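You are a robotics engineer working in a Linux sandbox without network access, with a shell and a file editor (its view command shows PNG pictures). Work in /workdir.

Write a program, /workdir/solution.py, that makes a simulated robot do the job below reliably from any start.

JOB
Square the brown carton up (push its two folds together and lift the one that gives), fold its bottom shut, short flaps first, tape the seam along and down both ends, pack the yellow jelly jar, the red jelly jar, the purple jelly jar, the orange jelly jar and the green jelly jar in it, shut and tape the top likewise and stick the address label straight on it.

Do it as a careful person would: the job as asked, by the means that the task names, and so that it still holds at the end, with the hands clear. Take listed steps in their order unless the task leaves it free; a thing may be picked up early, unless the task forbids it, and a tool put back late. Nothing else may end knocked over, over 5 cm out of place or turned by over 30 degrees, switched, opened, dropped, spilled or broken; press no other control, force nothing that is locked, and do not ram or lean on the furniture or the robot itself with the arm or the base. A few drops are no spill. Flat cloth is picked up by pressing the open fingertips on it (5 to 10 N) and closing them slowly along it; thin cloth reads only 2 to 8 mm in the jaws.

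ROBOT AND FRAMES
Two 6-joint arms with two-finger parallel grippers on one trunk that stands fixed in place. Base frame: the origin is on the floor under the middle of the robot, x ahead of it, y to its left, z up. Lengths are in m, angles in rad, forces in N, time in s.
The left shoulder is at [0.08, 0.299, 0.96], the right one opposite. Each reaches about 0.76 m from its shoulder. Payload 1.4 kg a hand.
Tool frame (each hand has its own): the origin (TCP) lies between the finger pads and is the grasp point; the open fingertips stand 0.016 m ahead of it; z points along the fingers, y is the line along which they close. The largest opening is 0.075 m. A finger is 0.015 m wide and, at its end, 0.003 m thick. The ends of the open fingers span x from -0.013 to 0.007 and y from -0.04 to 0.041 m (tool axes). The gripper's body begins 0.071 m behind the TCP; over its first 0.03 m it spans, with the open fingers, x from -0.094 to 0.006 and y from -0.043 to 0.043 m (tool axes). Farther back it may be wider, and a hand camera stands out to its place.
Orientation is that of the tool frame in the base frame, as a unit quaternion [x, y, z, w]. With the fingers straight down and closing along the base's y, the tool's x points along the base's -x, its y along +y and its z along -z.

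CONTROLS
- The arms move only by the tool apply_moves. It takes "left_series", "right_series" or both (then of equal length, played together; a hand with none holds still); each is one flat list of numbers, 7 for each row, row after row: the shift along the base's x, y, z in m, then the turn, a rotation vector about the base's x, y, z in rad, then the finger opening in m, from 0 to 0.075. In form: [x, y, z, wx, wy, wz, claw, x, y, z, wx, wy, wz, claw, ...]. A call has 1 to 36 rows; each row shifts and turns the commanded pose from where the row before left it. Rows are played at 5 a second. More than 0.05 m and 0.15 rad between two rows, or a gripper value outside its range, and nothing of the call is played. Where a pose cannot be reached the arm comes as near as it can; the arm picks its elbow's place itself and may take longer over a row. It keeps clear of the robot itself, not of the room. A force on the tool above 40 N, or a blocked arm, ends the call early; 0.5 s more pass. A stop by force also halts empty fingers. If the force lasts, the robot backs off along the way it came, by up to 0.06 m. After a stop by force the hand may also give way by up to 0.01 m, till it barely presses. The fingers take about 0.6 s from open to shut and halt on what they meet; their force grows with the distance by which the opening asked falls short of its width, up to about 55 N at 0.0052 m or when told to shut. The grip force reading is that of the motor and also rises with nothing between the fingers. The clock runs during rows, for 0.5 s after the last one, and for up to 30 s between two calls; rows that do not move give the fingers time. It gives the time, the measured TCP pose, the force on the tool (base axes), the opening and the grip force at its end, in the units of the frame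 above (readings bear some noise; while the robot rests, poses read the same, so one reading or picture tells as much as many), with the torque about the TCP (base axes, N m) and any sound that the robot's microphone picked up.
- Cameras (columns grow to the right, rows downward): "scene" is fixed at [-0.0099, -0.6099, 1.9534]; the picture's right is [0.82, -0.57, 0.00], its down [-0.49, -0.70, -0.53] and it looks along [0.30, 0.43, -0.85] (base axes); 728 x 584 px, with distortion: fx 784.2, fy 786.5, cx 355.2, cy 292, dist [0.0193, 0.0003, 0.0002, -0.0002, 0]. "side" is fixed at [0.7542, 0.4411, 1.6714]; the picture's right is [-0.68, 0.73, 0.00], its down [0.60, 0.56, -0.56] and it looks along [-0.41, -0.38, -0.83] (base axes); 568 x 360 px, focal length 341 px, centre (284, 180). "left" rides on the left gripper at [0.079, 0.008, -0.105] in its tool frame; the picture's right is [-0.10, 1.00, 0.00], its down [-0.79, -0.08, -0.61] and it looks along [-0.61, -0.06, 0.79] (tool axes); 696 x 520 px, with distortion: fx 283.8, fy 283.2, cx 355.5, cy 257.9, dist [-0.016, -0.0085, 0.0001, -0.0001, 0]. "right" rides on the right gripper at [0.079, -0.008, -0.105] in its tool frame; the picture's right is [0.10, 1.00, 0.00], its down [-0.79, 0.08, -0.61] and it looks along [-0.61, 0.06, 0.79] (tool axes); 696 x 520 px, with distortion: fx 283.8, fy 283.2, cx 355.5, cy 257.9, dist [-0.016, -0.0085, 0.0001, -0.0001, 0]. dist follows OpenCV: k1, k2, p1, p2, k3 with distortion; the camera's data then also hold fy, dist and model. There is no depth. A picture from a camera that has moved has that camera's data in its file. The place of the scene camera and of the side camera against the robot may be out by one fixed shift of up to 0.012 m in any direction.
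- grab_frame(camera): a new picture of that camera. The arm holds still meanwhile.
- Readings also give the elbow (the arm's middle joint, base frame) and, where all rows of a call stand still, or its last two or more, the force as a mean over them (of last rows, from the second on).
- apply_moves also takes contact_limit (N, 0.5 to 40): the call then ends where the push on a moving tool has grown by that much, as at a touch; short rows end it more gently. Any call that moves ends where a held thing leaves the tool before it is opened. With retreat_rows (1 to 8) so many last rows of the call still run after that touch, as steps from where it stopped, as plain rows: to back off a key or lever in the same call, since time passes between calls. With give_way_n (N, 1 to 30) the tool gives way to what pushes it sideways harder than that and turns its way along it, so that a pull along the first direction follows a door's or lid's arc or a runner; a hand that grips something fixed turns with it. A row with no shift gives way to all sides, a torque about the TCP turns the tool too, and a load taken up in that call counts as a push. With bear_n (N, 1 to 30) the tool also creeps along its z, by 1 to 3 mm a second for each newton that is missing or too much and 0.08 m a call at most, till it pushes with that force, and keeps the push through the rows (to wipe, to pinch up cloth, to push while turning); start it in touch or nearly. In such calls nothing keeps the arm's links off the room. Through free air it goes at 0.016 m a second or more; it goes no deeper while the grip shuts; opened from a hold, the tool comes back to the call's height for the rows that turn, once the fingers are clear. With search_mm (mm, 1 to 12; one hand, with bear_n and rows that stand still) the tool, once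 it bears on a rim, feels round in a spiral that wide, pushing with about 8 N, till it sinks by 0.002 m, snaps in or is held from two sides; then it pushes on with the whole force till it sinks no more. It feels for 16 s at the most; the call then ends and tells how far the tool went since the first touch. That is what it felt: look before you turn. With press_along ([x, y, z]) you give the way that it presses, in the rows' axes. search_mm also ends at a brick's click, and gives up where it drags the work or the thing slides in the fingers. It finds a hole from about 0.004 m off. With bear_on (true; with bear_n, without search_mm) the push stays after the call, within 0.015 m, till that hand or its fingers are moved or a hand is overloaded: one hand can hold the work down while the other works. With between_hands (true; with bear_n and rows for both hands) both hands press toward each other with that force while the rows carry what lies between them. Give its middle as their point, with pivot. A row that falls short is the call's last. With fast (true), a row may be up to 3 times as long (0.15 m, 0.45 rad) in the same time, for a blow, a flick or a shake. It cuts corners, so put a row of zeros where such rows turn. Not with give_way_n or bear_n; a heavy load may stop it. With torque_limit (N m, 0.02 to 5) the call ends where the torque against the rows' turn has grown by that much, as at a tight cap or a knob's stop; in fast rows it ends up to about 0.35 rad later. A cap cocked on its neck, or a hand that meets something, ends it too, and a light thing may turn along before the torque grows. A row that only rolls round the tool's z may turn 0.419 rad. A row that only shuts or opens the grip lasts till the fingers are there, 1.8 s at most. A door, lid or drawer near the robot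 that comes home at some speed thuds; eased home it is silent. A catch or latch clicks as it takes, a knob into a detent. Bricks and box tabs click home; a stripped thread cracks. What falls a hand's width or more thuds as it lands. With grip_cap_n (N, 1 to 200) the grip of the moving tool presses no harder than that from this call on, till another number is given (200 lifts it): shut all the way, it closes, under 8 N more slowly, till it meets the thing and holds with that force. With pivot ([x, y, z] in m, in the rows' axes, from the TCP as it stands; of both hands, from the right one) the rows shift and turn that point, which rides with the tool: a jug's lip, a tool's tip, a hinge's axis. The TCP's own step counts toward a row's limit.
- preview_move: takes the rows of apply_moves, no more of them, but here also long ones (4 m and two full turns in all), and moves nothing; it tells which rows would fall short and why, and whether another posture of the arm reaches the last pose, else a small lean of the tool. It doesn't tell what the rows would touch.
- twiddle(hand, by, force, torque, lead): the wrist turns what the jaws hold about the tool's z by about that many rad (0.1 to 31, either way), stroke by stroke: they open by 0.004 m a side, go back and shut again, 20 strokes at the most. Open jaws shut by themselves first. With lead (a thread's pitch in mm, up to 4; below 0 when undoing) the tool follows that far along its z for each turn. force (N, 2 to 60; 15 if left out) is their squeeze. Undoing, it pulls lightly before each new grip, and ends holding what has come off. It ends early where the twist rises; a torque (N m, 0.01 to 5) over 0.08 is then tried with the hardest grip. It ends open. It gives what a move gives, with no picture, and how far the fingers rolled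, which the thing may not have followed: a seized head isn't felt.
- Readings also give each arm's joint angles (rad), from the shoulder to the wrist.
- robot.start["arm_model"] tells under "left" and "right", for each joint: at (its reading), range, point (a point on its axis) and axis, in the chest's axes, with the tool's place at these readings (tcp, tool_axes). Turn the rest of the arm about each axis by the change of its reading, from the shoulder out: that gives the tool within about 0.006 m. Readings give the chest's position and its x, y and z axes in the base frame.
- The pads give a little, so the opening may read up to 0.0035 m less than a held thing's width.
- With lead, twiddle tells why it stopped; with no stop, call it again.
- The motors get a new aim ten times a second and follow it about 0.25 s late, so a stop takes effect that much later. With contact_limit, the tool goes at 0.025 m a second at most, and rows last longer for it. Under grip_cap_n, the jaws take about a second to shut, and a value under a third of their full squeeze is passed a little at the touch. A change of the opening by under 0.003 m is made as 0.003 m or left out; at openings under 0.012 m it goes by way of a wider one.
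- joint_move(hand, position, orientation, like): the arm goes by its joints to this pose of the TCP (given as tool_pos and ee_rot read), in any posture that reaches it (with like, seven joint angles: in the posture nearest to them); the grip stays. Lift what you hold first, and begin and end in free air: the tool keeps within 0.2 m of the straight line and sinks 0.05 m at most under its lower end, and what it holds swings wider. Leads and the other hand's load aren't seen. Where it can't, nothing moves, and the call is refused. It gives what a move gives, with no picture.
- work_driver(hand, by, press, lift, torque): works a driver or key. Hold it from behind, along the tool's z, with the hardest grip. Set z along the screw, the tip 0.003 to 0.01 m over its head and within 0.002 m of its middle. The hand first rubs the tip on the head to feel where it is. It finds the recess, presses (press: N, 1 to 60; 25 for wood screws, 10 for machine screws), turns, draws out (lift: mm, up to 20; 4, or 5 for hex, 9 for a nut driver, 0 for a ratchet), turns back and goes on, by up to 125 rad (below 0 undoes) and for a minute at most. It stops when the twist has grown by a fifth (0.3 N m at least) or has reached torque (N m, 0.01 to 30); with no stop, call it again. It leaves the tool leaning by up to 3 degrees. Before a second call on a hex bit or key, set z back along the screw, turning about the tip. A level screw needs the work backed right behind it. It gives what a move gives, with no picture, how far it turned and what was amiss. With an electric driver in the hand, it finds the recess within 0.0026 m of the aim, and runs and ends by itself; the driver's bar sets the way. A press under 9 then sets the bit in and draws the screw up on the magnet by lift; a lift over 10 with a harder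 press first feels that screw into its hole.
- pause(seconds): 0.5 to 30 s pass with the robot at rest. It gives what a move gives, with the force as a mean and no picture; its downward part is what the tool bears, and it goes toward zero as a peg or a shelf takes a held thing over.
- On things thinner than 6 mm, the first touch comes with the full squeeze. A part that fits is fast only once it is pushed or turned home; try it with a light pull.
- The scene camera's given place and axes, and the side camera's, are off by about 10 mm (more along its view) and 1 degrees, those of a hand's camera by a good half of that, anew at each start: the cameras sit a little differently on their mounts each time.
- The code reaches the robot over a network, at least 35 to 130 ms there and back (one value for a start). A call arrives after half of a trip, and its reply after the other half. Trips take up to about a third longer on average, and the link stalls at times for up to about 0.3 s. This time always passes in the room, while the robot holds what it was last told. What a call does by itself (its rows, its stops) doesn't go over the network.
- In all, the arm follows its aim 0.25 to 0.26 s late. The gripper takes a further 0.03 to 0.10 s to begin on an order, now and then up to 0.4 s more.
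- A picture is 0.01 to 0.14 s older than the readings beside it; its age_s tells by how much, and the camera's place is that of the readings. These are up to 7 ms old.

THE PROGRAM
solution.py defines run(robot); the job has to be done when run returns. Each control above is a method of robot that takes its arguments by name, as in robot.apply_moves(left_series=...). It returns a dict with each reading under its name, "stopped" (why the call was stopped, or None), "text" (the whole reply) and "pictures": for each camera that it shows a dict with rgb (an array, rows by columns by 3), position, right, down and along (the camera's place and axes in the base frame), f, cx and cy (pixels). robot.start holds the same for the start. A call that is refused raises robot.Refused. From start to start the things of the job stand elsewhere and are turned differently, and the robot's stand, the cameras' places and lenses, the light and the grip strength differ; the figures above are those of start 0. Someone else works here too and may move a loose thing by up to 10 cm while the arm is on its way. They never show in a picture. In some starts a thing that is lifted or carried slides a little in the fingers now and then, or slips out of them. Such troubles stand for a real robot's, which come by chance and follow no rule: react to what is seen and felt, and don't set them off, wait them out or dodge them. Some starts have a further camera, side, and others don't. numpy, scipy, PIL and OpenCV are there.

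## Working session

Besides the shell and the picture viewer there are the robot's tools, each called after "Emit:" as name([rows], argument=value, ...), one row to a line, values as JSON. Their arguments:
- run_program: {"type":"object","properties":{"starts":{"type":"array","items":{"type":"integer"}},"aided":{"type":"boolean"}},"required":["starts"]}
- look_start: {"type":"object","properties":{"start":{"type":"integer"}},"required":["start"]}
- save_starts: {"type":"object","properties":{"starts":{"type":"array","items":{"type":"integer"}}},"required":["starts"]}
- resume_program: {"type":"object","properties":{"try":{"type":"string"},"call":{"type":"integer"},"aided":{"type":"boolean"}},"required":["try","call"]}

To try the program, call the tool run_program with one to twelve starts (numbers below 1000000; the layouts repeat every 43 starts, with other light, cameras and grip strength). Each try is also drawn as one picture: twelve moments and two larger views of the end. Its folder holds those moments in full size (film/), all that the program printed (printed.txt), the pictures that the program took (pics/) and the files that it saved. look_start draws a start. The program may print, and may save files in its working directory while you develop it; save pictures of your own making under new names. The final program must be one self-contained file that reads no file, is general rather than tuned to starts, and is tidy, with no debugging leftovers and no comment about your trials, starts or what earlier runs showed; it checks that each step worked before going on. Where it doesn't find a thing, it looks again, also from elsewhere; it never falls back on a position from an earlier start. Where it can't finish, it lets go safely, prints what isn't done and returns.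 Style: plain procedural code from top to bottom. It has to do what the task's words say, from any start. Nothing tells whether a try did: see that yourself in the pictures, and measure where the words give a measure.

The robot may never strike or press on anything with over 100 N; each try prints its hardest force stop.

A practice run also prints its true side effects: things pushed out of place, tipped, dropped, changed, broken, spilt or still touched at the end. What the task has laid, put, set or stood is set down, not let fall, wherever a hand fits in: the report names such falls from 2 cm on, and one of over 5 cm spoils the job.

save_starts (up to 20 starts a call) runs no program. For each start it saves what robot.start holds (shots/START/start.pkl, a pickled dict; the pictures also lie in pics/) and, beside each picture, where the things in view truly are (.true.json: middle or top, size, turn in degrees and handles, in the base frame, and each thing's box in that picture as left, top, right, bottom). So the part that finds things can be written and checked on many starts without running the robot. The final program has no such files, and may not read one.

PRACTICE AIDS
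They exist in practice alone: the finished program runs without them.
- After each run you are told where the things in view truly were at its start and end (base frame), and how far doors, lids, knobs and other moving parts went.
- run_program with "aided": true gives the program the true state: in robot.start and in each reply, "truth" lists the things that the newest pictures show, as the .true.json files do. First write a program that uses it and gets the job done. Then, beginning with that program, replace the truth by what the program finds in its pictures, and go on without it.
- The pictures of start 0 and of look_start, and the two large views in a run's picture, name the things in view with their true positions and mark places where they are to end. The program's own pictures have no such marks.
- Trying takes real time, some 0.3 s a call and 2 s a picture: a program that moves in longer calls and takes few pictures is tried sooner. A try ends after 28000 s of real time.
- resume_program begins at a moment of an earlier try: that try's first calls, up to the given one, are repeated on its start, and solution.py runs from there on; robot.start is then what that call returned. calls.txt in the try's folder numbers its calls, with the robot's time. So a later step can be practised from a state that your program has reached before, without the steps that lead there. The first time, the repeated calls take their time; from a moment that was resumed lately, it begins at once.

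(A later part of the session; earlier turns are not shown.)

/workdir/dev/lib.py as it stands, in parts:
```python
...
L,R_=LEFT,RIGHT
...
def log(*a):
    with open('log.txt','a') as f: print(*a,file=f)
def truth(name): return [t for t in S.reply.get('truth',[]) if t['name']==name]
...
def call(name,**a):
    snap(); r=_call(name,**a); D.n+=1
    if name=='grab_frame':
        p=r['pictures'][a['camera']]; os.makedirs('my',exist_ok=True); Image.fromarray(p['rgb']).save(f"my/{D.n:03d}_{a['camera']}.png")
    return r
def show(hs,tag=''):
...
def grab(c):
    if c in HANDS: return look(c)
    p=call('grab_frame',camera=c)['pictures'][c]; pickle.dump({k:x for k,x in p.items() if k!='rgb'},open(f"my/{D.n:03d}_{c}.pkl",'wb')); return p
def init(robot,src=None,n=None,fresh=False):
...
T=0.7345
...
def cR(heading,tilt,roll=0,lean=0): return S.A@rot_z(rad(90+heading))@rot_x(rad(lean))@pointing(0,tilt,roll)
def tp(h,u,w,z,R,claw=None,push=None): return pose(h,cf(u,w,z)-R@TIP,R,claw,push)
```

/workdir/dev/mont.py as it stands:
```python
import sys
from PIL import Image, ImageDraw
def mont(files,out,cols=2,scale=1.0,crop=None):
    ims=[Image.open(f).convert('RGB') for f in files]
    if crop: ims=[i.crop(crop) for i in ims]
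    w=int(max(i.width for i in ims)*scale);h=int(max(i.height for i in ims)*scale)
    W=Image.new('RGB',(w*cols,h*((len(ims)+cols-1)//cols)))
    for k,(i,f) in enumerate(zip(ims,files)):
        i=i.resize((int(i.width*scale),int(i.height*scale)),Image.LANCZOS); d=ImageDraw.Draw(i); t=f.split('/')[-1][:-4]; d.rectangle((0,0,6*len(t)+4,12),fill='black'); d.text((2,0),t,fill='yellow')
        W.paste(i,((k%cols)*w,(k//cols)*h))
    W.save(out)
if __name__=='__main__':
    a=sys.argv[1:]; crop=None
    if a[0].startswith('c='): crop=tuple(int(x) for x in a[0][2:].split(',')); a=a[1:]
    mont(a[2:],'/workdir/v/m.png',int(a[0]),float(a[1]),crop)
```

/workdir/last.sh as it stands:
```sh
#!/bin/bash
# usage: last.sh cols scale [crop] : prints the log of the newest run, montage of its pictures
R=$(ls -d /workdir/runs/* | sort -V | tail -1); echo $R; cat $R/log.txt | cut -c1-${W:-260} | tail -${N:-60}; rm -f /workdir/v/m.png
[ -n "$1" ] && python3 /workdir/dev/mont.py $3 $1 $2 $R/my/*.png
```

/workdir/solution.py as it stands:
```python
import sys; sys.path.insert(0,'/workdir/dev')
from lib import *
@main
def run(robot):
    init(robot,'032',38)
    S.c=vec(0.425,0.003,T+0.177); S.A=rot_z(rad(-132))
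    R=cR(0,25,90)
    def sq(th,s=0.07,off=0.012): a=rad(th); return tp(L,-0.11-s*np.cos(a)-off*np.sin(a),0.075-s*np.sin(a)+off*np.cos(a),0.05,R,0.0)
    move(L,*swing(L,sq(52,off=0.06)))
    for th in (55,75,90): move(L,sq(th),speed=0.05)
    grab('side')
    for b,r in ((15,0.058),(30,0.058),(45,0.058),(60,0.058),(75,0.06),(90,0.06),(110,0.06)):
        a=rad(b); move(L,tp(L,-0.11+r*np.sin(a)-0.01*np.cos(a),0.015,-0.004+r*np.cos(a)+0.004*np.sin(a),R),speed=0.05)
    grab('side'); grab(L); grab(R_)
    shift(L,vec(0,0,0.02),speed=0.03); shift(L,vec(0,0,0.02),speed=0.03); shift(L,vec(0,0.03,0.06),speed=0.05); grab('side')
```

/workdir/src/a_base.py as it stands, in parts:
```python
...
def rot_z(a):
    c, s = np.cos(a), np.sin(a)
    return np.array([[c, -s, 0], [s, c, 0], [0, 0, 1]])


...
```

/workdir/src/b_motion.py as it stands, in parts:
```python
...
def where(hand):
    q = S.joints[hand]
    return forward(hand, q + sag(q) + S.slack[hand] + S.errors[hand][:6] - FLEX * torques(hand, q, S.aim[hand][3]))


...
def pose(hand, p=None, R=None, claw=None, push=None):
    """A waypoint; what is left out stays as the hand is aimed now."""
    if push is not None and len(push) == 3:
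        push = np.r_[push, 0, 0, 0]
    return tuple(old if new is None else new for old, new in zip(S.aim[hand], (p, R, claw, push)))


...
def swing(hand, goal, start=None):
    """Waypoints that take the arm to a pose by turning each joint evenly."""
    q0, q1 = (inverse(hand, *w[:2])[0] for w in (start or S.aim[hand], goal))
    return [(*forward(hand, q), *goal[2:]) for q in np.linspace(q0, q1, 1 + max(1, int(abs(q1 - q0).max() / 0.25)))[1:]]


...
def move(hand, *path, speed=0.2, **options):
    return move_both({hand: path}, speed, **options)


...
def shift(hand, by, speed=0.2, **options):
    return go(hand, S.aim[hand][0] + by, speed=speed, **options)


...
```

View /workdir/v/m.png

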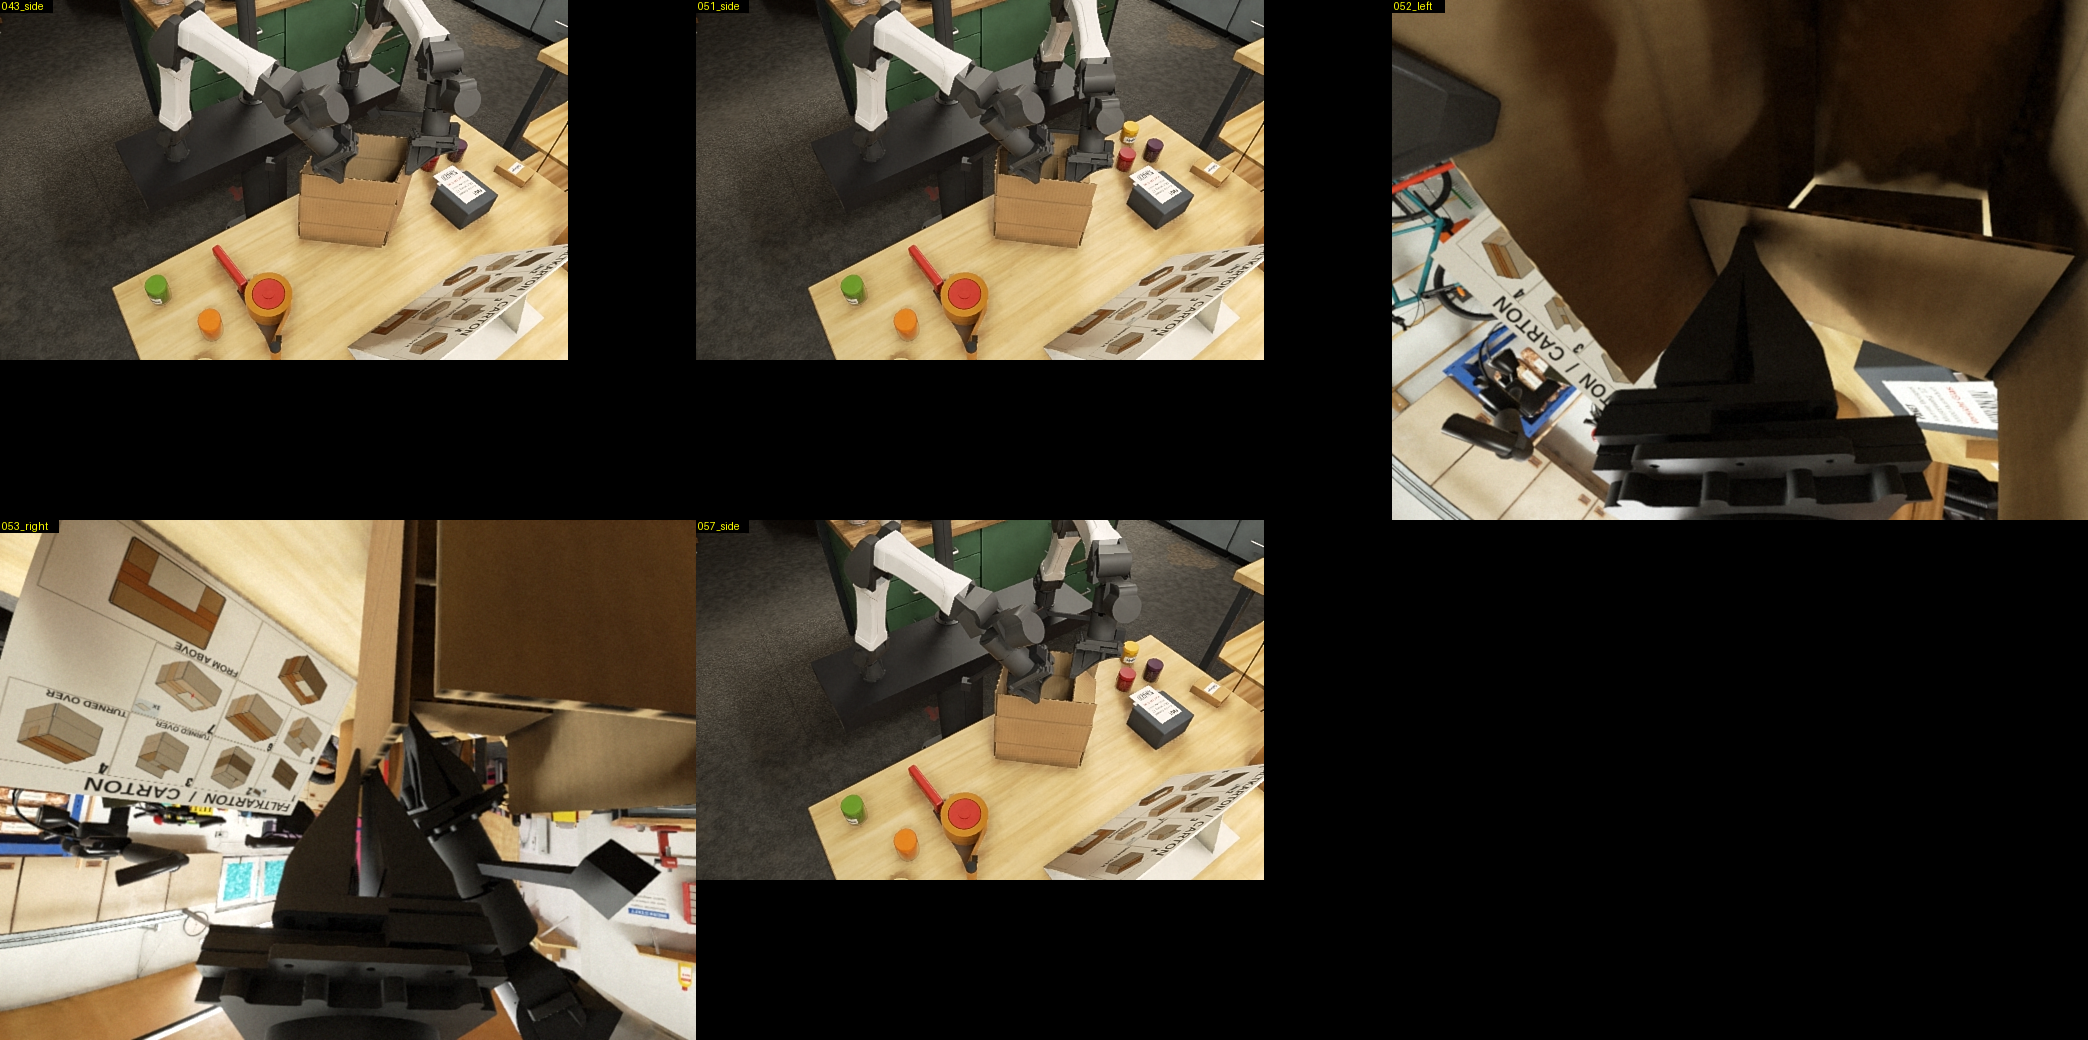

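```bash
cd /workdir; python3 dev/mont.py 2 1 runs/026*/my/004_right.png runs/026*/my/013_left.png runs/027*/my/021_left.png runs/029*/my/027_left.png; cat runs/029*/solution.py; cat runs/029*/log.txt | cut -c1-200
```

```text
import sys; sys.path.insert(0,'/workdir/dev')
from lib import *
@main
def run(robot):
    init(robot,'026',10)
    S.aim={h:(*S.aim[h][:3],NO_PUSH) for h in HANDS}
    S.load[R_]=(3.7,S.grip[1].T@(vec(-0.115,0.04,0)-S.grip[0]))
    go(L,vec(0.35,0.33,0.95))
    move(R_,gpose(vec(0.58,-0.15,0.88),rot_z(rad(40))),gpose(vec(0.52,-0.02,T+0.08),gun_axes(azv(205),EZ,30)))
    D.quiet=True
    for phi,f,az,p0 in ((30,8,205,(0.50,-0.03)),(60,8,200,(0.50,-0.03)),(45,8,200,(0.48,0.135))):
        d=azv(az); p0=vec(*p0,T+0.011+0.009)
        G=gun_axes(d,EZ,phi)
        move(R_,gpose(p0+EZ*0.03,G))
        camto(L,p0+vec(-0.1,0.24,0.14),p0+d*0.04)
        move(R_,gpose(p0,G),gpose(p0,G,-EZ*f),gpose(p0,G,-EZ*f),speed=0.05); glog()
        move(R_,gpose(p0+d*0.08,G,-EZ*f),speed=0.04); glog(); grab(L)
        move(R_,gpose(p0+d*0.08+EZ*0.03,G),speed=0.04); glog(); grab(L)
        go(L,vec(0.35,0.33,0.95))
#11 [14] L[0.349 0.329 0.951] e[-1 -1 1] r0 F[-3 -3 -1] o75 g0 
#12 [19] R[0.378 -0.091 0.937] e[2 0 -8] r2 F[3 -2 -4] o22 g56 
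  gun  [ 0.503 -0.027  0.758] ga [ 0.79  0.37 -0.49] F [ 0.9 -0.1  4.5] M [0.38, -0.96, -0.08] []
  gun  [ 0.435 -0.059  0.758] ga [ 0.8   0.37 -0.48] F [0.9 0.8 3. ] M [0.52, -1.01, -0.05] []
  gun  [ 0.422 -0.063  0.775] ga [ 0.77  0.37 -0.52] F [-1.6  0.5 -4.6] M [-0.29, 0.32, 0.03] []
  gun  [ 0.502 -0.031  0.759] ga [ 0.47  0.17 -0.87] F [-2.1 -0.4  5.9] M [0.04, -0.36, -0.07] []
  gun  [ 0.438 -0.052  0.758] ga [ 0.5   0.18 -0.85] F [1.9 0.1 4. ] M [0.26, -0.6, -0.06] []
  gun  [ 0.42  -0.058  0.778] ga [ 0.46  0.16 -0.87] F [-1.  -0.1 -5.1] M [-0.11, 0.18, 0.05] []
  gun  [0.478 0.134 0.754] ga [ 0.66  0.23 -0.72] F [ 0.  -0.4  3.5] M [0.17, -0.69, 0.01] []
  gun  [0.416 0.106 0.756] ga [ 0.69  0.23 -0.69] F [2.1 0.8 3.5] M [0.21, -0.85, -0.01] []
  gun  [0.404 0.104 0.778] ga [ 0.66  0.23 -0.72] F [-0.4  0.1 -7.2] M [-0.11, 0.24, 0.06] []
```

View /workdir/v/m.png

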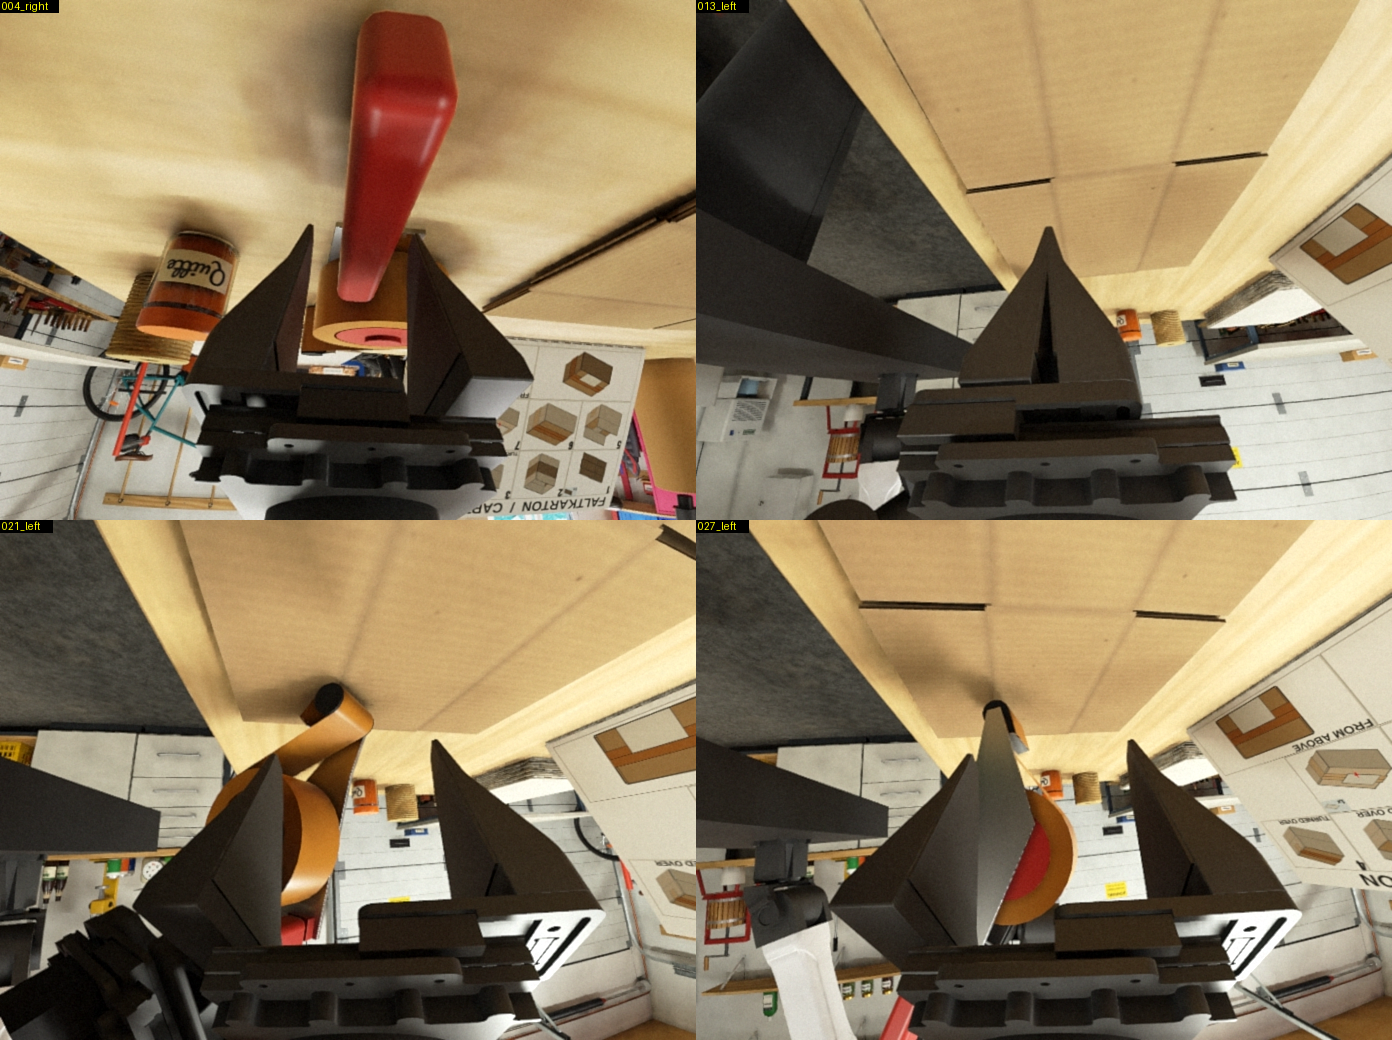

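```bash
cd /workdir; cat >> dev/lib.py <<'E'
def flap(h,which,b,r,along,R,f=4.0,claw=None,off=0.006):
    "which: 'l','r' (short), 'f','b' (long); b angle; r from hinge; along = coordinate along the hinge"
    n={'l':-EX,'r':EX,'f':-EY,'b':EY}[which]; half=0.11 if which in 'lr' else 0.075; z0=-0.004 if which in 'lr' else 0
    a=rad(b); out=n*np.cos(a)+EZ*np.sin(a); d=EZ*np.cos(a)-n*np.sin(a)
    p=n*half+EZ*z0+d*r+out*off+(EY if which in 'lr' else EX)*along
    return tp(h,*p,R,claw,-S.A@out*f)
E
cat > solution.py <<'E'
import sys; sys.path.insert(0,'/workdir/dev')
from lib import *
@main
def run(robot):
    init(robot,'032',38)
    S.c=vec(0.425,0.003,T+0.177); S.A=rot_z(rad(-132))
    R=cR(0,25,0)
    def sq(th,s=0.085,off=0.014,f=0): a=rad(th); return tp(L,-0.11-s*np.cos(a)-off*np.sin(a),0.075-s*np.sin(a)+off*np.cos(a),0.05,R,0.0,S.A@vec(np.sin(a),-np.cos(a),0)*f)
    move(L,*swing(L,sq(52,off=0.06)))
    move(L,sq(55,f=1),sq(75,f=3),sq(92,f=4),speed=0.05)
    for b in (30,60,92): move(L,flap(L,'l',b-15,0.055,-0.01,R),flap(L,'l',b,0.055,-0.01,R),speed=0.05)
    go(R_,claw=0.03); p,Q=S.aim[R_][:2]; go(R_,p+EZ*0.012-Q[:,2]*0.01,speed=0.05); shift(R_,-Q[:,2]*0.05); grab('side')
    Q=cR(90,50,0)
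    move(R_,tp(R_,0.15,0.03,0.12,Q,0.0),flap(R_,'r',0,0.055,0,Q,0,off=0.04))
    for b in (30,60,100): move(R_,flap(R_,'r',b-15,0.05,0,Q),flap(R_,'r',b,0.04,0,Q),speed=0.05)
    grab('side'); grab(R_); grab(L)
E
```

```text
(no output)
```

Emit:
resume_program(try="runs/032_start17", call=38, aided=true)

```text
start 17: the program ran to its end; ended at 81 s after 16 calls; force stops 0; side effects: pc carton left bottom is still touched; pc carton front bottom is still touched; picture: runs/035_start17/film.png
truly, at the start (base frame, m): brown carton middle [0.445, 0.085, 0.742], turned -90.0 degrees; jelly jar middle [0.331, 0.439, 0.772], turned 65.0 degrees; brown carton inside top [0.4, 0.085, 0.818], turned -90.0 degrees; jelly jar middle [0.409, 0.342, 0.772], turned -115.0 degrees; jelly jar middle [0.426, 0.441, 0.772], turned -154.0 degrees; jelly jar middle [0.51, -0.43, 0.772], turned -110.0 degrees; jelly jar middle [0.369, -0.496, 0.772], turned 27.0 degrees; address label middle [0.54, 0.305, 0.815], turned -90.0 degrees; red tape gun middle [0.489, -0.303, 0.769], turned 5.0 degrees; parcel twine middle [0.61, -0.49, 0.778], turned -90.0 degrees; brown carton right bottom flap middle [0.36, -0.1, 0.744], turned to -0.0 degrees (shut 90.0, open 0.0); gift tag box middle [0.57, 0.535, 0.755], turned -82.0 degrees; brown carton right wall middle [0.445, -0.1, 0.744], turned to 2.0 degrees (shut 90.0, open 0.0); brown carton back bottom flap middle [0.356, -0.065, 0.751], turned to 0.0 degrees (shut 90.0, open 0.0); brown carton back wall middle [0.445, -0.065, 0.751], turned to 178.0 degrees (shut 90.0, open 0.0); label feeder middle [0.566, 0.305, 0.777], turned -90.0 degrees
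truly, at the end (base frame, m): brown carton middle [0.326, -0.008, 0.866], turned -122.0 degrees; jelly jar middle [0.331, 0.439, 0.772], turned 65.0 degrees; jelly jar middle [0.409, 0.342, 0.772], turned -115.0 degrees; jelly jar middle [0.426, 0.441, 0.772], turned -154.0 degrees; jelly jar middle [0.51, -0.43, 0.772], turned -110.0 degrees; jelly jar middle [0.369, -0.496, 0.772], turned 27.0 degrees; address label middle [0.54, 0.305, 0.815], turned -90.0 degrees; brown carton left bottom flap middle [0.427, 0.021, 0.95], turned to 14.3 degrees (shut 90.0, open 0.0); brown carton left wall middle [0.434, 0.026, 0.866], turned to 70.7 degrees (shut 90.0, open 0.0); brown carton right wall middle [0.314, -0.162, 0.866], turned to 70.7 degrees (shut 90.0, open 0.0); brown carton front bottom flap middle [0.324, -0.007, 0.955], turned to -2.4 degrees (shut 90.0, open 0.0); brown carton back wall middle [0.422, -0.127, 0.866], turned to 109.3 degrees (shut 90.0, open 0.0); brown carton right bottom flap middle [0.314, -0.162, 0.951], turned to 0.0 degrees (shut 90.0, open 0.0); brown carton back bottom flap middle [0.424, -0.129, 0.955], turned to -3.9 degrees (shut 90.0, open 0.0); brown carton front top flap middle [0.326, -0.008, 0.778], turned to 1.1 degrees (shut 90.0, open 0.0); brown carton right top flap middle [0.314, -0.161, 0.782], turned to 1.3 degrees (shut 90.0, open 0.0)
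truly, parts that move: brown carton right bottom flap turns from 90 (shut) to 0 (open) degrees: -0 at the start, -1.5 to -0 on the way, 0 at the end; brown carton right wall turns from 90 (shut) to 0 (open) degrees: 2 at the start, 2 to 97.2 on the way, 70.7 at the end; brown carton back bottom flap turns from 90 (shut) to 0 (open) degrees: 0 at the start, -3.9 to 0 on the way, -3.9 at the end; brown carton back wall turns from 90 (shut) to 0 (open) degrees: 178 at the start, 82.8 to 178 on the way, 109.3 at the end; brown carton front bottom flap turns from 90 (shut) to 0 (open) degrees: 0.1 at the start, -2.4 to 0.1 on the way, -2.4 at the end; brown carton left bottom flap turns from 90 (shut) to 0 (open) degrees: -0 at the start, -0 to 25.9 on the way, 14.3 at the end; brown carton back top flap turns from 90 (shut) to 0 (open) degrees: 0 at the start, -0.7 to 0 on the way, 0 at the end; brown carton right top flap turns from 90 (shut) to 0 (open) degrees: 1.3 at the start, 1.3 to 1.3 on the way, 1.3 at the end
```

```bash
cd /workdir; ./last.sh 2 0.8
```

```text
/workdir/runs/035_start17
#39 [62] L[0.569 0.139 0.959] e[0 -1 -4] r0 F[-2 2 0] o0 g43 C[0.453 0.102 0.867] y-132 t90 bb:-0 bt:0 bw:128 fb:0 lb:0 lt:-1 lw:52 rb:-2 rw:52
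#40 [65] L[0.498 0.096 0.975] e[5 -8 -1] r2 F[10 0 2] o0 g43 C[0.361 0.051 0.867] y-131 t90 bb:-0 bw:88 fb:-1 lb:11 lt:-1 lw:92 rb:-2 rw:92
#41 [66] L[0.485 0.081 0.972] e[14 2 -1] r2 F[6 3 2] o0 g43 C[0.35 0.039 0.867] y-130 t90 bb:-0 bt:-1 bw:83 fb:-1 lb:23 lt:-1 lw:97 rb:-2 rw:97
#42 [68] L[0.483 0.079 0.971] e[26 16 16] r7 F[4 3 8] o0 g43 C[0.35 0.039 0.866] y-130 t90 bb:-1 bt:-1 bw:83 fb:-1 lb:24 lt:-1 lw:97 rb:-2 rw:97
#43 [69] L[0.487 0.082 0.95 ] e[38 27 24] r10 F[5 5 9] o0 g43 C[0.351 0.038 0.866] y-130 t90 bb:-1 bt:0 bw:83 fb:-1 lb:26 lt:-1 lw:97 rb:-2 rw:97
#44 [70] R[0.475 -0.06 0.976] e[-1 4 9] r2 F[0 0 2] o30 g0 C[0.327 -0.008 0.866] y-122 t90 bb:-4 bw:108 fb:-2 ft:1 lb:14 lt:-1 lw:72 rb:-1
#45 [72] R[0.47 -0.064 0.979] e[-3 5 -7] r1 F[0 0 0] o30 g0 C[0.327 -0.008 0.866] y-122 t90 bb:-4 bw:108 fb:-2 lb:14 lt:-1 lw:72 rb:-1 rw:72
#46 [72] R[0.45 -0.09 1.019] e[-2 3 -5] r0 F[0 1 0] o30 g0 C[0.327 -0.008 0.866] y-122 t90 bb:-4 bw:108 fb:-2 ft:1 lb:14 lt:-1 lw:72 rb:-1
#48 [75] R[0.321 -0.116 0.982] e[5 2 9] r2 F[2 0 3] o30 g0 C[0.326 -0.008 0.866] y-122 t90 bb:-4 bw:109 fb:-2 lb:14 lt:-1 lw:71 rb:-0 rw:71
#49 [77] R[0.358 -0.071 0.961] e[5 6 6] r3 F[1 0 1] o30 g0 C[0.326 -0.008 0.866] y-122 t90 bb:-4 bw:109 fb:-2 lb:14 lt:-1 lw:71 rb:0 rw:71
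#50 [78] R[0.36 -0.067 0.934] e[-4 -3 -9] r2 F[0 0 1] o30 g0 C[0.326 -0.008 0.866] y-122 t90 bb:-4 bw:109 fb:-2 lb:14 lt:-1 lw:71 rb:0 rw:71
#51 [80] R[0.354 -0.07 0.892] e[-16 -13 -25] r6 F[2 1 0] o30 g0 C[0.326 -0.008 0.866] y-122 t90 bb:-4 bw:109 fb:-2 ft:1 lb:14 lw:71 rb:0 rw:71
```

View /workdir/v/m.png

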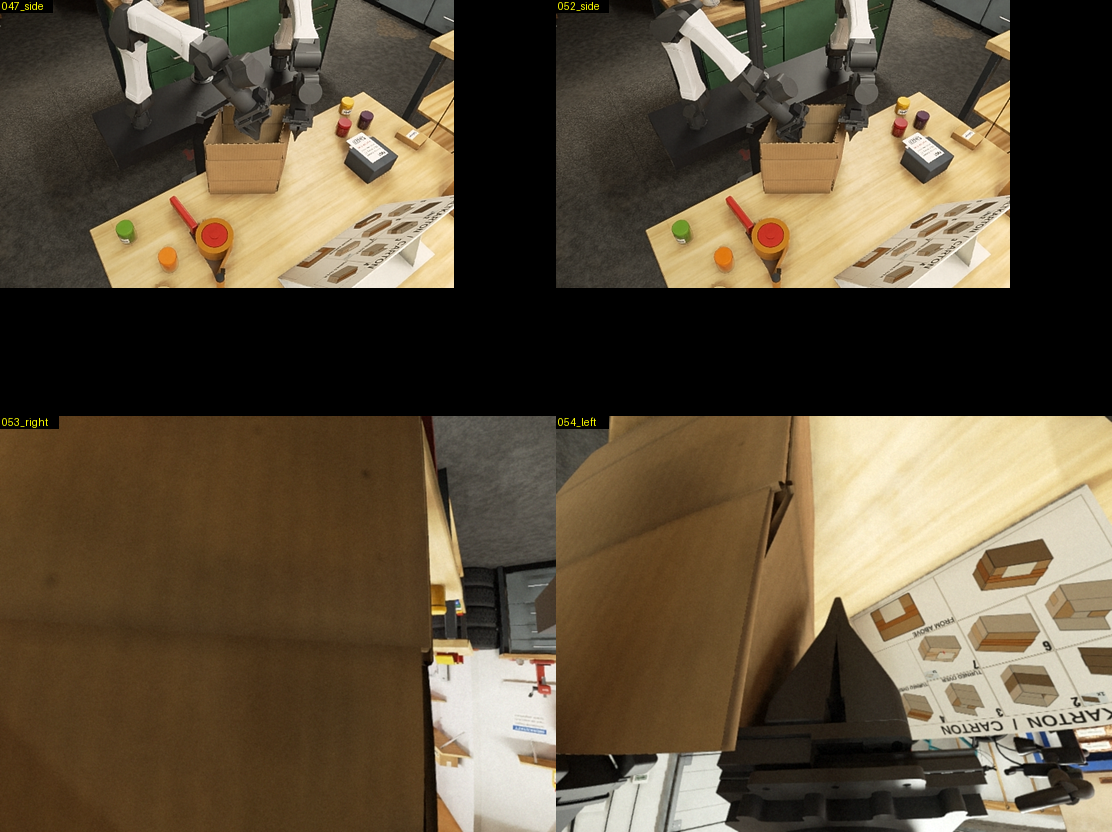

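```bash
cd /workdir; cat >> dev/lib.py <<'E'
def inf(h): p,R=where(h); return (S.A.T@(p+R@TIP-S.c))
def retruth():
    t=truth('brown carton')[0]; A=rot_z(rad(t['yaw'])); c=vec(*t['centre'])+A@vec(0,0.0768,0); log('  frame',S.A.T@(c-S.c)*[1,1,0],t['yaw']); S.c=vec(c[0],c[1],S.c[2]); S.A=A
E
cat > solution.py <<'E'
import sys; sys.path.insert(0,'/workdir/dev')
from lib import *
@main
def run(robot):
    init(robot,'032',38)
    S.c=vec(0.425,0.003,T+0.177); S.A=rot_z(rad(-132))
    R=cR(0,25,90)
    def sq(th,s=0.06,off=0.008,f=0): a=rad(th); return tp(L,-0.11-s*np.cos(a)-off*np.sin(a),0.075-s*np.sin(a)+off*np.cos(a),0.05,R,0.0,S.A@vec(np.sin(a),-np.cos(a),0)*f)
    move(L,*swing(L,sq(52,off=0.06)))
    move(L,sq(55,f=1),sq(75,f=3),sq(90,f=4),speed=0.05)
    for b in (30,60,90): move(L,flap(L,'l',b-15,0.055,0.018,R),flap(L,'l',b,0.055,0.018,R),speed=0.05); log(inf(L))
    u,w,z=inf(L); move(L,tp(L,u,w,-0.002,R,push=-5*EZ)); log(inf(L))
    go(R_,claw=0.03); p,Q=S.aim[R_][:2]; go(R_,p+EZ*0.012-Q[:,2]*0.01,speed=0.05); shift(R_,-Q[:,2]*0.05); grab('side')
    retruth()
    Q=cR(90,50,0)
    move(R_,tp(R_,0.15,0.03,0.12,Q,0.0),tp(R_,0.15,0.0,0.06,Q,0.0))
    go(R_,claw=0.0)
    move(R_,flap(R_,'r',0,0.055,0,Q,0,off=0.02))
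    for b in (30,60,100): move(R_,flap(R_,'r',b-15,0.05,0,Q),flap(R_,'r',b,0.045,0,Q),speed=0.05); log(inf(R_))
    grab('side'); grab(R_); grab(L)
E
```

```text
(no output)
```

Emit:
resume_program(try="runs/032_start17", call=38, aided=true)

```text
start 17: the program ran to its end; ended at 83 s after 19 calls; force stops 0; side effects: pc carton right is still touched; pc carton left bottom is still touched; picture: runs/036_start17/film.png
truly, at the start (base frame, m): brown carton middle [0.445, 0.085, 0.742], turned -90.0 degrees; jelly jar middle [0.331, 0.439, 0.772], turned 65.0 degrees; brown carton inside top [0.4, 0.085, 0.818], turned -90.0 degrees; jelly jar middle [0.409, 0.342, 0.772], turned -115.0 degrees; jelly jar middle [0.426, 0.441, 0.772], turned -154.0 degrees; jelly jar middle [0.51, -0.43, 0.772], turned -110.0 degrees; jelly jar middle [0.369, -0.496, 0.772], turned 27.0 degrees; address label middle [0.54, 0.305, 0.815], turned -90.0 degrees; red tape gun middle [0.489, -0.303, 0.769], turned 5.0 degrees; parcel twine middle [0.61, -0.49, 0.778], turned -90.0 degrees; brown carton right bottom flap middle [0.36, -0.1, 0.744], turned to -0.0 degrees (shut 90.0, open 0.0); gift tag box middle [0.57, 0.535, 0.755], turned -82.0 degrees; brown carton right wall middle [0.445, -0.1, 0.744], turned to 2.0 degrees (shut 90.0, open 0.0); brown carton back bottom flap middle [0.356, -0.065, 0.751], turned to 0.0 degrees (shut 90.0, open 0.0); brown carton back wall middle [0.445, -0.065, 0.751], turned to 178.0 degrees (shut 90.0, open 0.0); label feeder middle [0.566, 0.305, 0.777], turned -90.0 degrees
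truly, at the end (base frame, m): brown carton middle [0.393, 0.098, 0.866], turned -139.0 degrees; jelly jar middle [0.331, 0.439, 0.772], turned 65.0 degrees; brown carton inside top [0.443, 0.04, 0.911], turned -139.0 degrees; jelly jar middle [0.409, 0.342, 0.772], turned -115.0 degrees; jelly jar middle [0.426, 0.441, 0.772], turned -154.0 degrees; jelly jar middle [0.51, -0.43, 0.772], turned -110.0 degrees; jelly jar middle [0.369, -0.496, 0.772], turned 27.0 degrees; address label middle [0.54, 0.305, 0.815], turned -90.0 degrees; brown carton right bottom flap middle [0.357, -0.034, 0.951], turned to 1.5 degrees (shut 90.0, open 0.0); brown carton right wall middle [0.356, -0.035, 0.866], turned to 87.4 degrees (shut 90.0, open 0.0); brown carton left bottom flap middle [0.495, 0.087, 0.913], turned to 90.0 degrees (shut 90.0, open 0.0); brown carton back bottom flap middle [0.49, -0.024, 0.955], turned to -4.2 degrees (shut 90.0, open 0.0); brown carton back wall middle [0.488, -0.022, 0.866], turned to 92.6 degrees (shut 90.0, open 0.0); brown carton left wall middle [0.525, 0.111, 0.866], turned to 87.4 degrees (shut 90.0, open 0.0); brown carton front bottom flap middle [0.392, 0.099, 0.955], turned to -1.5 degrees (shut 90.0, open 0.0); brown carton right top flap middle [0.357, -0.034, 0.782], turned to 1.3 degrees (shut 90.0, open 0.0)
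truly, parts that move: brown carton right bottom flap turns from 90 (shut) to 0 (open) degrees: -0 at the start, -1.5 to 6.9 on the way, 1.5 at the end; brown carton right wall turns from 90 (shut) to 0 (open) degrees: 2 at the start, 2 to 87.4 on the way, 87.4 at the end; brown carton back bottom flap turns from 90 (shut) to 0 (open) degrees: 0 at the start, -4.2 to 0 on the way, -4.2 at the end; brown carton back wall turns from 90 (shut) to 0 (open) degrees: 178 at the start, 92.6 to 178 on the way, 92.6 at the end; brown carton front bottom flap turns from 90 (shut) to 0 (open) degrees: 0.1 at the start, -3.4 to 0.1 on the way, -1.5 at the end; brown carton left bottom flap turns from 90 (shut) to 0 (open) degrees: -0 at the start, -0 to 99.5 on the way, 90 at the end; brown carton back top flap turns from 90 (shut) to 0 (open) degrees: 0 at the start, -0.2 to 0.6 on the way, 0.6 at the end; brown carton right top flap turns from 90 (shut) to 0 (open) degrees: 1.3 at the start, 1.3 to 1.3 on the way, 1.3 at the end
```

```bash
cd /workdir; ./last.sh 2 0.8
```

```text
/workdir/runs/036_start17
#39 [62] L[0.582 0.111 0.97 ] e[0 -1 1] r1 F[-2 1 0] o0 g43 C[0.453 0.102 0.867] y-132 t90 bb:-0 bt:0 bw:128 fb:0 lb:-0 lt:-1 lw:52 rb:-2 rw:52
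#40 [65] L[0.521 0.085 0.973] e[11 0 -3] r2 F[10 2 2] o0 g43 C[0.381 0.072 0.867] y-131 t90 bb:-0 bw:100 fb:-2 lb:16 lt:-1 lw:80 rb:-2 rw:80
#41 [67] L[0.503 0.064 0.973] e[11 3 0] r2 F[4 3 2] o0 g43 C[0.377 0.068 0.867] y-131 t90 bb:-0 bw:98 fb:-3 lb:39 lt:-1 lw:82 rb:-2 rw:82
[-0.098  0.025  0.047]
#42 [68] L[0.485 0.043 0.956] e[7 -1 1] r1 F[4 1 4] o0 g42 C[0.371 0.062 0.866] y-131 t90 bb:-0 bw:94 fb:-3 lb:63 lt:-1 lw:86 rb:-1 rw:86
[-0.07   0.024  0.03 ]
#43 [70] L[0.479 0.036 0.932] e[9 0 4] r2 F[3 -1 5] o0 g43 C[0.368 0.059 0.866] y-131 t90 bb:-0 bw:93 fb:-2 lb:83 lt:-1 lw:87 rb:-1 rw:87
[-0.061  0.025  0.006]
#44 [70] L[0.48 0.035 0.915] e[0 -1 -9] r1 F[0 1 3] o0 g42 C[0.368 0.059 0.866] y-131 t90 bb:-0 bt:-0 bw:93 fb:-2 lb:98 lt:-1 lw:87 rb:-1
[-0.061  0.026 -0.011]
#45 [71] R[0.474 -0.06 0.974] e[-3 4 7] r2 F[0 1 2] o30 g0 C[0.368 0.059 0.866] y-131 t90 bb:-4 bw:93 fb:-2 lb:98 lt:-1 lw:87 rb:-1 rw:87
#46 [73] R[0.469 -0.064 0.98 ] e[-4 5 -6] r1 F[4 1 1] o30 g0 C[0.368 0.059 0.866] y-131 t90 bb:-4 bt:-0 bw:93 fb:-2 lb:98 lt:-1 lw:87 rb:-1
#47 [74] R[0.452 -0.091 1.019] e[0 3 -5] r0 F[-2 0 -3] o30 g0 C[0.368 0.059 0.866] y-131 t90 bb:-4 bt:-0 bw:93 fb:-2 lb:98 lt:-1 lw:87 rb:-1
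  frame [-0.005 -0.003 -0.   ] -131.0
#49 [76] R[0.321 -0.114 0.981] e[1 0 0] r1 F[1 -1 3] o0 g43 C[0.368 0.059 0.866] y-131 t90 bb:-4 bw:93 fb:-2 lb:98 lt:-1 lw:87 rb:-1 rw:87
#50 [77] R[0.32 -0.114 0.981] e[1 0 -1] r1 F[2 0 1] o0 g43 C[0.368 0.059 0.866] y-131 t90 bb:-4 bw:93 fb:-2 lb:98 lt:-1 lw:87 rb:-1 rw:87
#51 [77] R[0.33 -0.101 0.969] e[-2 -2 -4] r1 F[-2 -2 -2] o0 g43 C[0.368 0.059 0.866] y-131 t90 bb:-4 bw:93 fb:-2 lb:98 lt:-1 lw:87 rb:-1 rw:87
#52 [79] R[0.354 -0.071 0.955] e[-4 0 -5] r1 F[-1 -2 1] o0 g43 C[0.371 0.07 0.866] y-134 t90 bb:-4 bt:1 bw:93 fb:-2 lb:99 lw:87 rb:7 rw:87
[ 0.095 -0.003  0.033]
#53 [80] R[0.353 -0.067 0.924] e[-16 -11 -21] r6 F[1 -1 2] o0 g43 C[0.378 0.084 0.867] y-139 t90 bb:-4 bw:93 fb:-2 lb:100 lw:87 rb:3 rt:1 rw:87
[ 0.093 -0.005  0.001]
#54 [82] R[0.369 -0.053 0.912] e[-6 -4 -4] r2 F[0 0 7] o0 g44 C[0.393 0.098 0.866] y-139 t90 bb:-4 bw:93 fb:-2 lb:90 lw:87 rb:2 rt:1 rw:87
[ 0.072 -0.002 -0.01 ]
```

View /workdir/v/m.png

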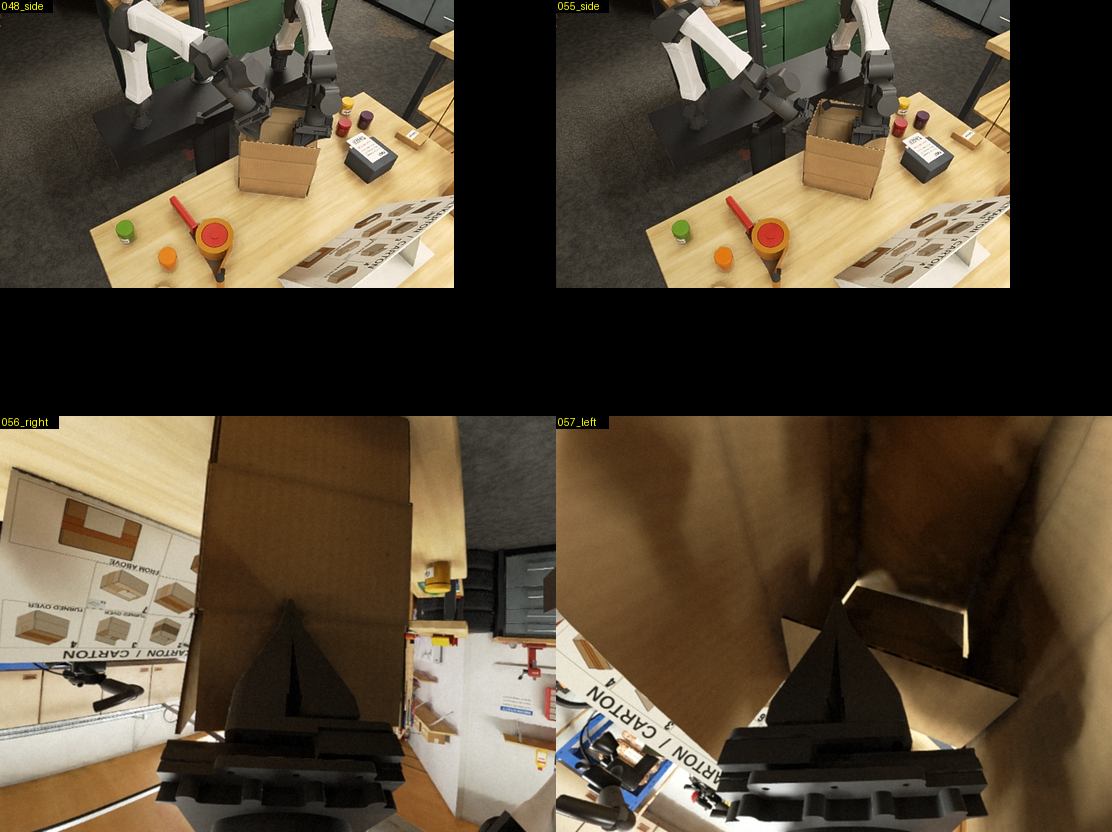

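```bash
cd /workdir; cat > solution.py <<'E'
import sys; sys.path.insert(0,'/workdir/dev')
from lib import *
@main
def run(robot):
    init(robot,'036',44)
    R=S.aim[L][1]; w=0.022
    def down(b,r=0.05): move(L,*[flap(L,'l',a,r,w,R,f=3) for a in np.linspace(50,b,4)],speed=0.06); log(inf(L))
    def up(): move(L,flap(L,'l',45,0.05,w,R,f=0,off=0.03),pose(L,*flap(L,'l',45,0.05,w,R,f=0,off=0.035)),speed=0.06)
    up(); call('pause',seconds=5); show([L],'5s')
    down(95); call('pause',seconds=30); call('pause',seconds=30); show([L],'held'); up()
    for k in range(3): down(95); up()
    down(125,0.04); up()
    down(150,0.03); up(); grab('side')
E
```

```text
(no output)
```

Emit:
resume_program(try="runs/036_start17", call=44, aided=true)

```text
start 17: the program ran to its end; ended at 167 s after 17 calls; force stops 0; side effects: pc carton back bottom is still touched; picture: runs/037_start17/film.png
truly, at the start (base frame, m): brown carton middle [0.445, 0.085, 0.742], turned -90.0 degrees; jelly jar middle [0.331, 0.439, 0.772], turned 65.0 degrees; brown carton inside top [0.4, 0.085, 0.818], turned -90.0 degrees; jelly jar middle [0.409, 0.342, 0.772], turned -115.0 degrees; jelly jar middle [0.426, 0.441, 0.772], turned -154.0 degrees; jelly jar middle [0.51, -0.43, 0.772], turned -110.0 degrees; jelly jar middle [0.369, -0.496, 0.772], turned 27.0 degrees; address label middle [0.54, 0.305, 0.815], turned -90.0 degrees; red tape gun middle [0.489, -0.303, 0.769], turned 5.0 degrees; parcel twine middle [0.61, -0.49, 0.778], turned -90.0 degrees; brown carton right bottom flap middle [0.36, -0.1, 0.744], turned to -0.0 degrees (shut 90.0, open 0.0); gift tag box middle [0.57, 0.535, 0.755], turned -82.0 degrees; brown carton right wall middle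 [0.445, -0.1, 0.744], turned to 2.0 degrees (shut 90.0, open 0.0); brown carton back bottom flap middle [0.356, -0.065, 0.751], turned to 0.0 degrees (shut 90.0, open 0.0); brown carton back wall middle [0.445, -0.065, 0.751], turned to 178.0 degrees (shut 90.0, open 0.0); label feeder middle [0.566, 0.305, 0.777], turned -90.0 degrees
truly, at the end (base frame, m): brown carton middle [0.379, 0.061, 0.866], turned -133.0 degrees; jelly jar middle [0.331, 0.439, 0.772], turned 65.0 degrees; brown carton inside top [0.435, 0.009, 0.911], turned -133.0 degrees; jelly jar middle [0.409, 0.342, 0.772], turned -115.0 degrees; jelly jar middle [0.426, 0.441, 0.772], turned -154.0 degrees; jelly jar middle [0.51, -0.43, 0.772], turned -110.0 degrees; jelly jar middle [0.369, -0.496, 0.772], turned 27.0 degrees; address label middle [0.54, 0.305, 0.815], turned -90.0 degrees; brown carton back bottom flap middle [0.486, -0.049, 0.955], turned to 0.4 degrees (shut 90.0, open 0.0); brown carton left bottom flap middle [0.483, 0.062, 0.926], turned to 70.9 degrees (shut 90.0, open 0.0); brown carton right bottom flap middle [0.355, -0.077, 0.951], turned to -1.4 degrees (shut 90.0, open 0.0); brown carton front bottom flap middle [0.378, 0.062, 0.955], turned to -1.5 degrees (shut 90.0, open 0.0); brown carton back wall middle [0.486, -0.049, 0.866], turned to 93.1 degrees (shut 90.0, open 0.0); brown carton left wall middle [0.509, 0.087, 0.866], turned to 86.9 degrees (shut 90.0, open 0.0); brown carton right wall middle [0.356, -0.076, 0.866], turned to 86.9 degrees (shut 90.0, open 0.0); brown carton left top flap middle [0.509, 0.088, 0.782], turned to -1.3 degrees (shut 90.0, open 0.0)
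truly, parts that move: brown carton right bottom flap turns from 90 (shut) to 0 (open) degrees: -0 at the start, -1.5 to -0 on the way, -1.4 at the end; brown carton right wall turns from 90 (shut) to 0 (open) degrees: 2 at the start, 2 to 87.4 on the way, 86.9 at the end; brown carton back bottom flap turns from 90 (shut) to 0 (open) degrees: 0 at the start, -0.3 to 0.4 on the way, 0.4 at the end; brown carton back wall turns from 90 (shut) to 0 (open) degrees: 178 at the start, 92.6 to 178 on the way, 93.1 at the end; brown carton front bottom flap turns from 90 (shut) to 0 (open) degrees: 0.1 at the start, -3.4 to 0.1 on the way, -1.5 at the end; brown carton left bottom flap turns from 90 (shut) to 0 (open) degrees: -0 at the start, -0 to 108.4 on the way, 70.9 at the end; brown carton back top flap turns from 90 (shut) to 0 (open) degrees: 0 at the start, -0.2 to 2.9 on the way, 2.9 at the end; brown carton right top flap turns from 90 (shut) to 0 (open) degrees: 1.3 at the start, 1.3 to 1.3 on the way, 1.3 at the end
```

```bash
cd /workdir; ./last.sh
```

```text
/workdir/runs/037_start17
#45 [72] L[0.502 0.063 0.979] e[-1 -4 -3] r0 F[-2 1 0] o0 g43 C[0.373 0.064 0.866] y-131 t90 bb:-0 bw:95 fb:-2 lb:49 lt:-1 lw:85 rb:-1 rw:85
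#46 [78] 5s L[0.502 0.063 0.979] e[-1 -4 -3] r0 F[-1 0 -1] o0 g43 C[0.373 0.064 0.866] y-131 t90 bb:-0 bw:95 fb:-2 lb:49 lt:-1 lw:85 rb:-1 rw:85
#47 [81] L[0.481 0.041 0.923] e[4 3 -1] r1 F[1 1 2] o0 g43 C[0.369 0.059 0.866] y-131 t90 bb:-0 bw:93 fb:-2 lb:90 lt:-1 lw:87 rb:-1 rw:87
[-0.066  0.023 -0.003]
#49 [142] held L[0.481 0.041 0.921] e[5 4 -2] r1 F[1 1 3] o0 g43 C[0.369 0.059 0.866] y-131 t90 bb:-0 bw:93 fb:-2 lb:92 lt:-1 lw:87 rb:-1 rw:87
#50 [144] L[0.503 0.062 0.982] e[0 -4 0] r0 F[-2 1 -2] o0 g43 C[0.371 0.061 0.866] y-131 t90 bb:-0 bw:94 fb:-2 lb:62 lt:-1 lw:86 rb:-1 rw:86
#51 [146] L[0.478 0.043 0.918] e[2 6 -6] r1 F[1 1 4] o0 g43 C[0.37 0.059 0.866] y-131 t90 bb:-0 bt:0 bw:93 fb:-2 lb:95 lt:-1 lw:87 rb:-1
[-0.065  0.019 -0.008]
#52 [148] L[0.502 0.062 0.983] e[0 -5 1] r0 F[-4 1 -2] o0 g43 C[0.373 0.063 0.866] y-131 t90 bb:-0 bw:94 fb:-2 lb:54 lt:-1 lw:86 rb:-1 rw:86
#53 [151] L[0.48 0.042 0.92 ] e[4 5 -3] r1 F[2 1 3] o0 g43 C[0.37 0.06 0.866] y-131 t90 bb:-0 bw:93 fb:-2 lb:93 lt:-1 lw:87 rb:-1 rw:87
[-0.067  0.022 -0.006]
#54 [153] L[0.502 0.063 0.982] e[0 -3 0] r0 F[-3 0 -2] o0 g43 C[0.371 0.061 0.866] y-131 t90 bb:-0 bw:93 fb:-2 lb:68 lt:-1 lw:87 rb:-1 rw:87
#55 [155] L[0.476 0.042 0.92 ] e[0 5 -4] r2 F[5 -1 4] o0 g43 C[0.37 0.06 0.866] y-131 t90 bb:-0 bw:93 fb:-2 lb:94 lt:-1 lw:87 rb:-1 rw:87
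[-0.063  0.018 -0.006]
#56 [158] L[0.502 0.062 0.982] e[-1 -4 0] r0 F[-4 1 -2] o0 g43 C[0.373 0.062 0.866] y-131 t90 bb:-0 bw:94 fb:-2 lb:59 lt:-1 lw:86 rb:-1 rw:86
#57 [160] L[0.486 0.052 0.907] e[0 4 3] r1 F[-5 2 3] o0 g44 C[0.371 0.059 0.866] y-131 t90 bb:-0 bt:1 bw:93 fb:-2 lb:108 lt:-1 lw:87 rb:-1
[-0.078  0.019 -0.019]
#58 [162] L[0.502 0.062 0.983] e[0 -5 1] r1 F[3 -2 0] o0 g44 C[0.374 0.062 0.866] y-132 t90 bb:-0 bw:94 fb:-2 lb:58 lt:-1 lw:86 rb:-1 rw:86
#59 [165] L[0.496 0.054 0.911] e[-1 -6 12] r1 F[-4 -2 4] o0 g43 C[0.378 0.06 0.866] y-133 t90 bb:0 bt:3 bw:93 fb:-2 lb:103 lt:-1 lw:87 rb:-1
[-0.085  0.025 -0.014]
#60 [167] L[0.502 0.062 0.982] e[-1 -5 0] r0 F[-4 1 -1] o0 g43 C[0.379 0.061 0.866] y-133 t90 bb:0 bw:93 fb:-2 lb:71 lt:-1 lw:87 rb:-1 rw:87
```

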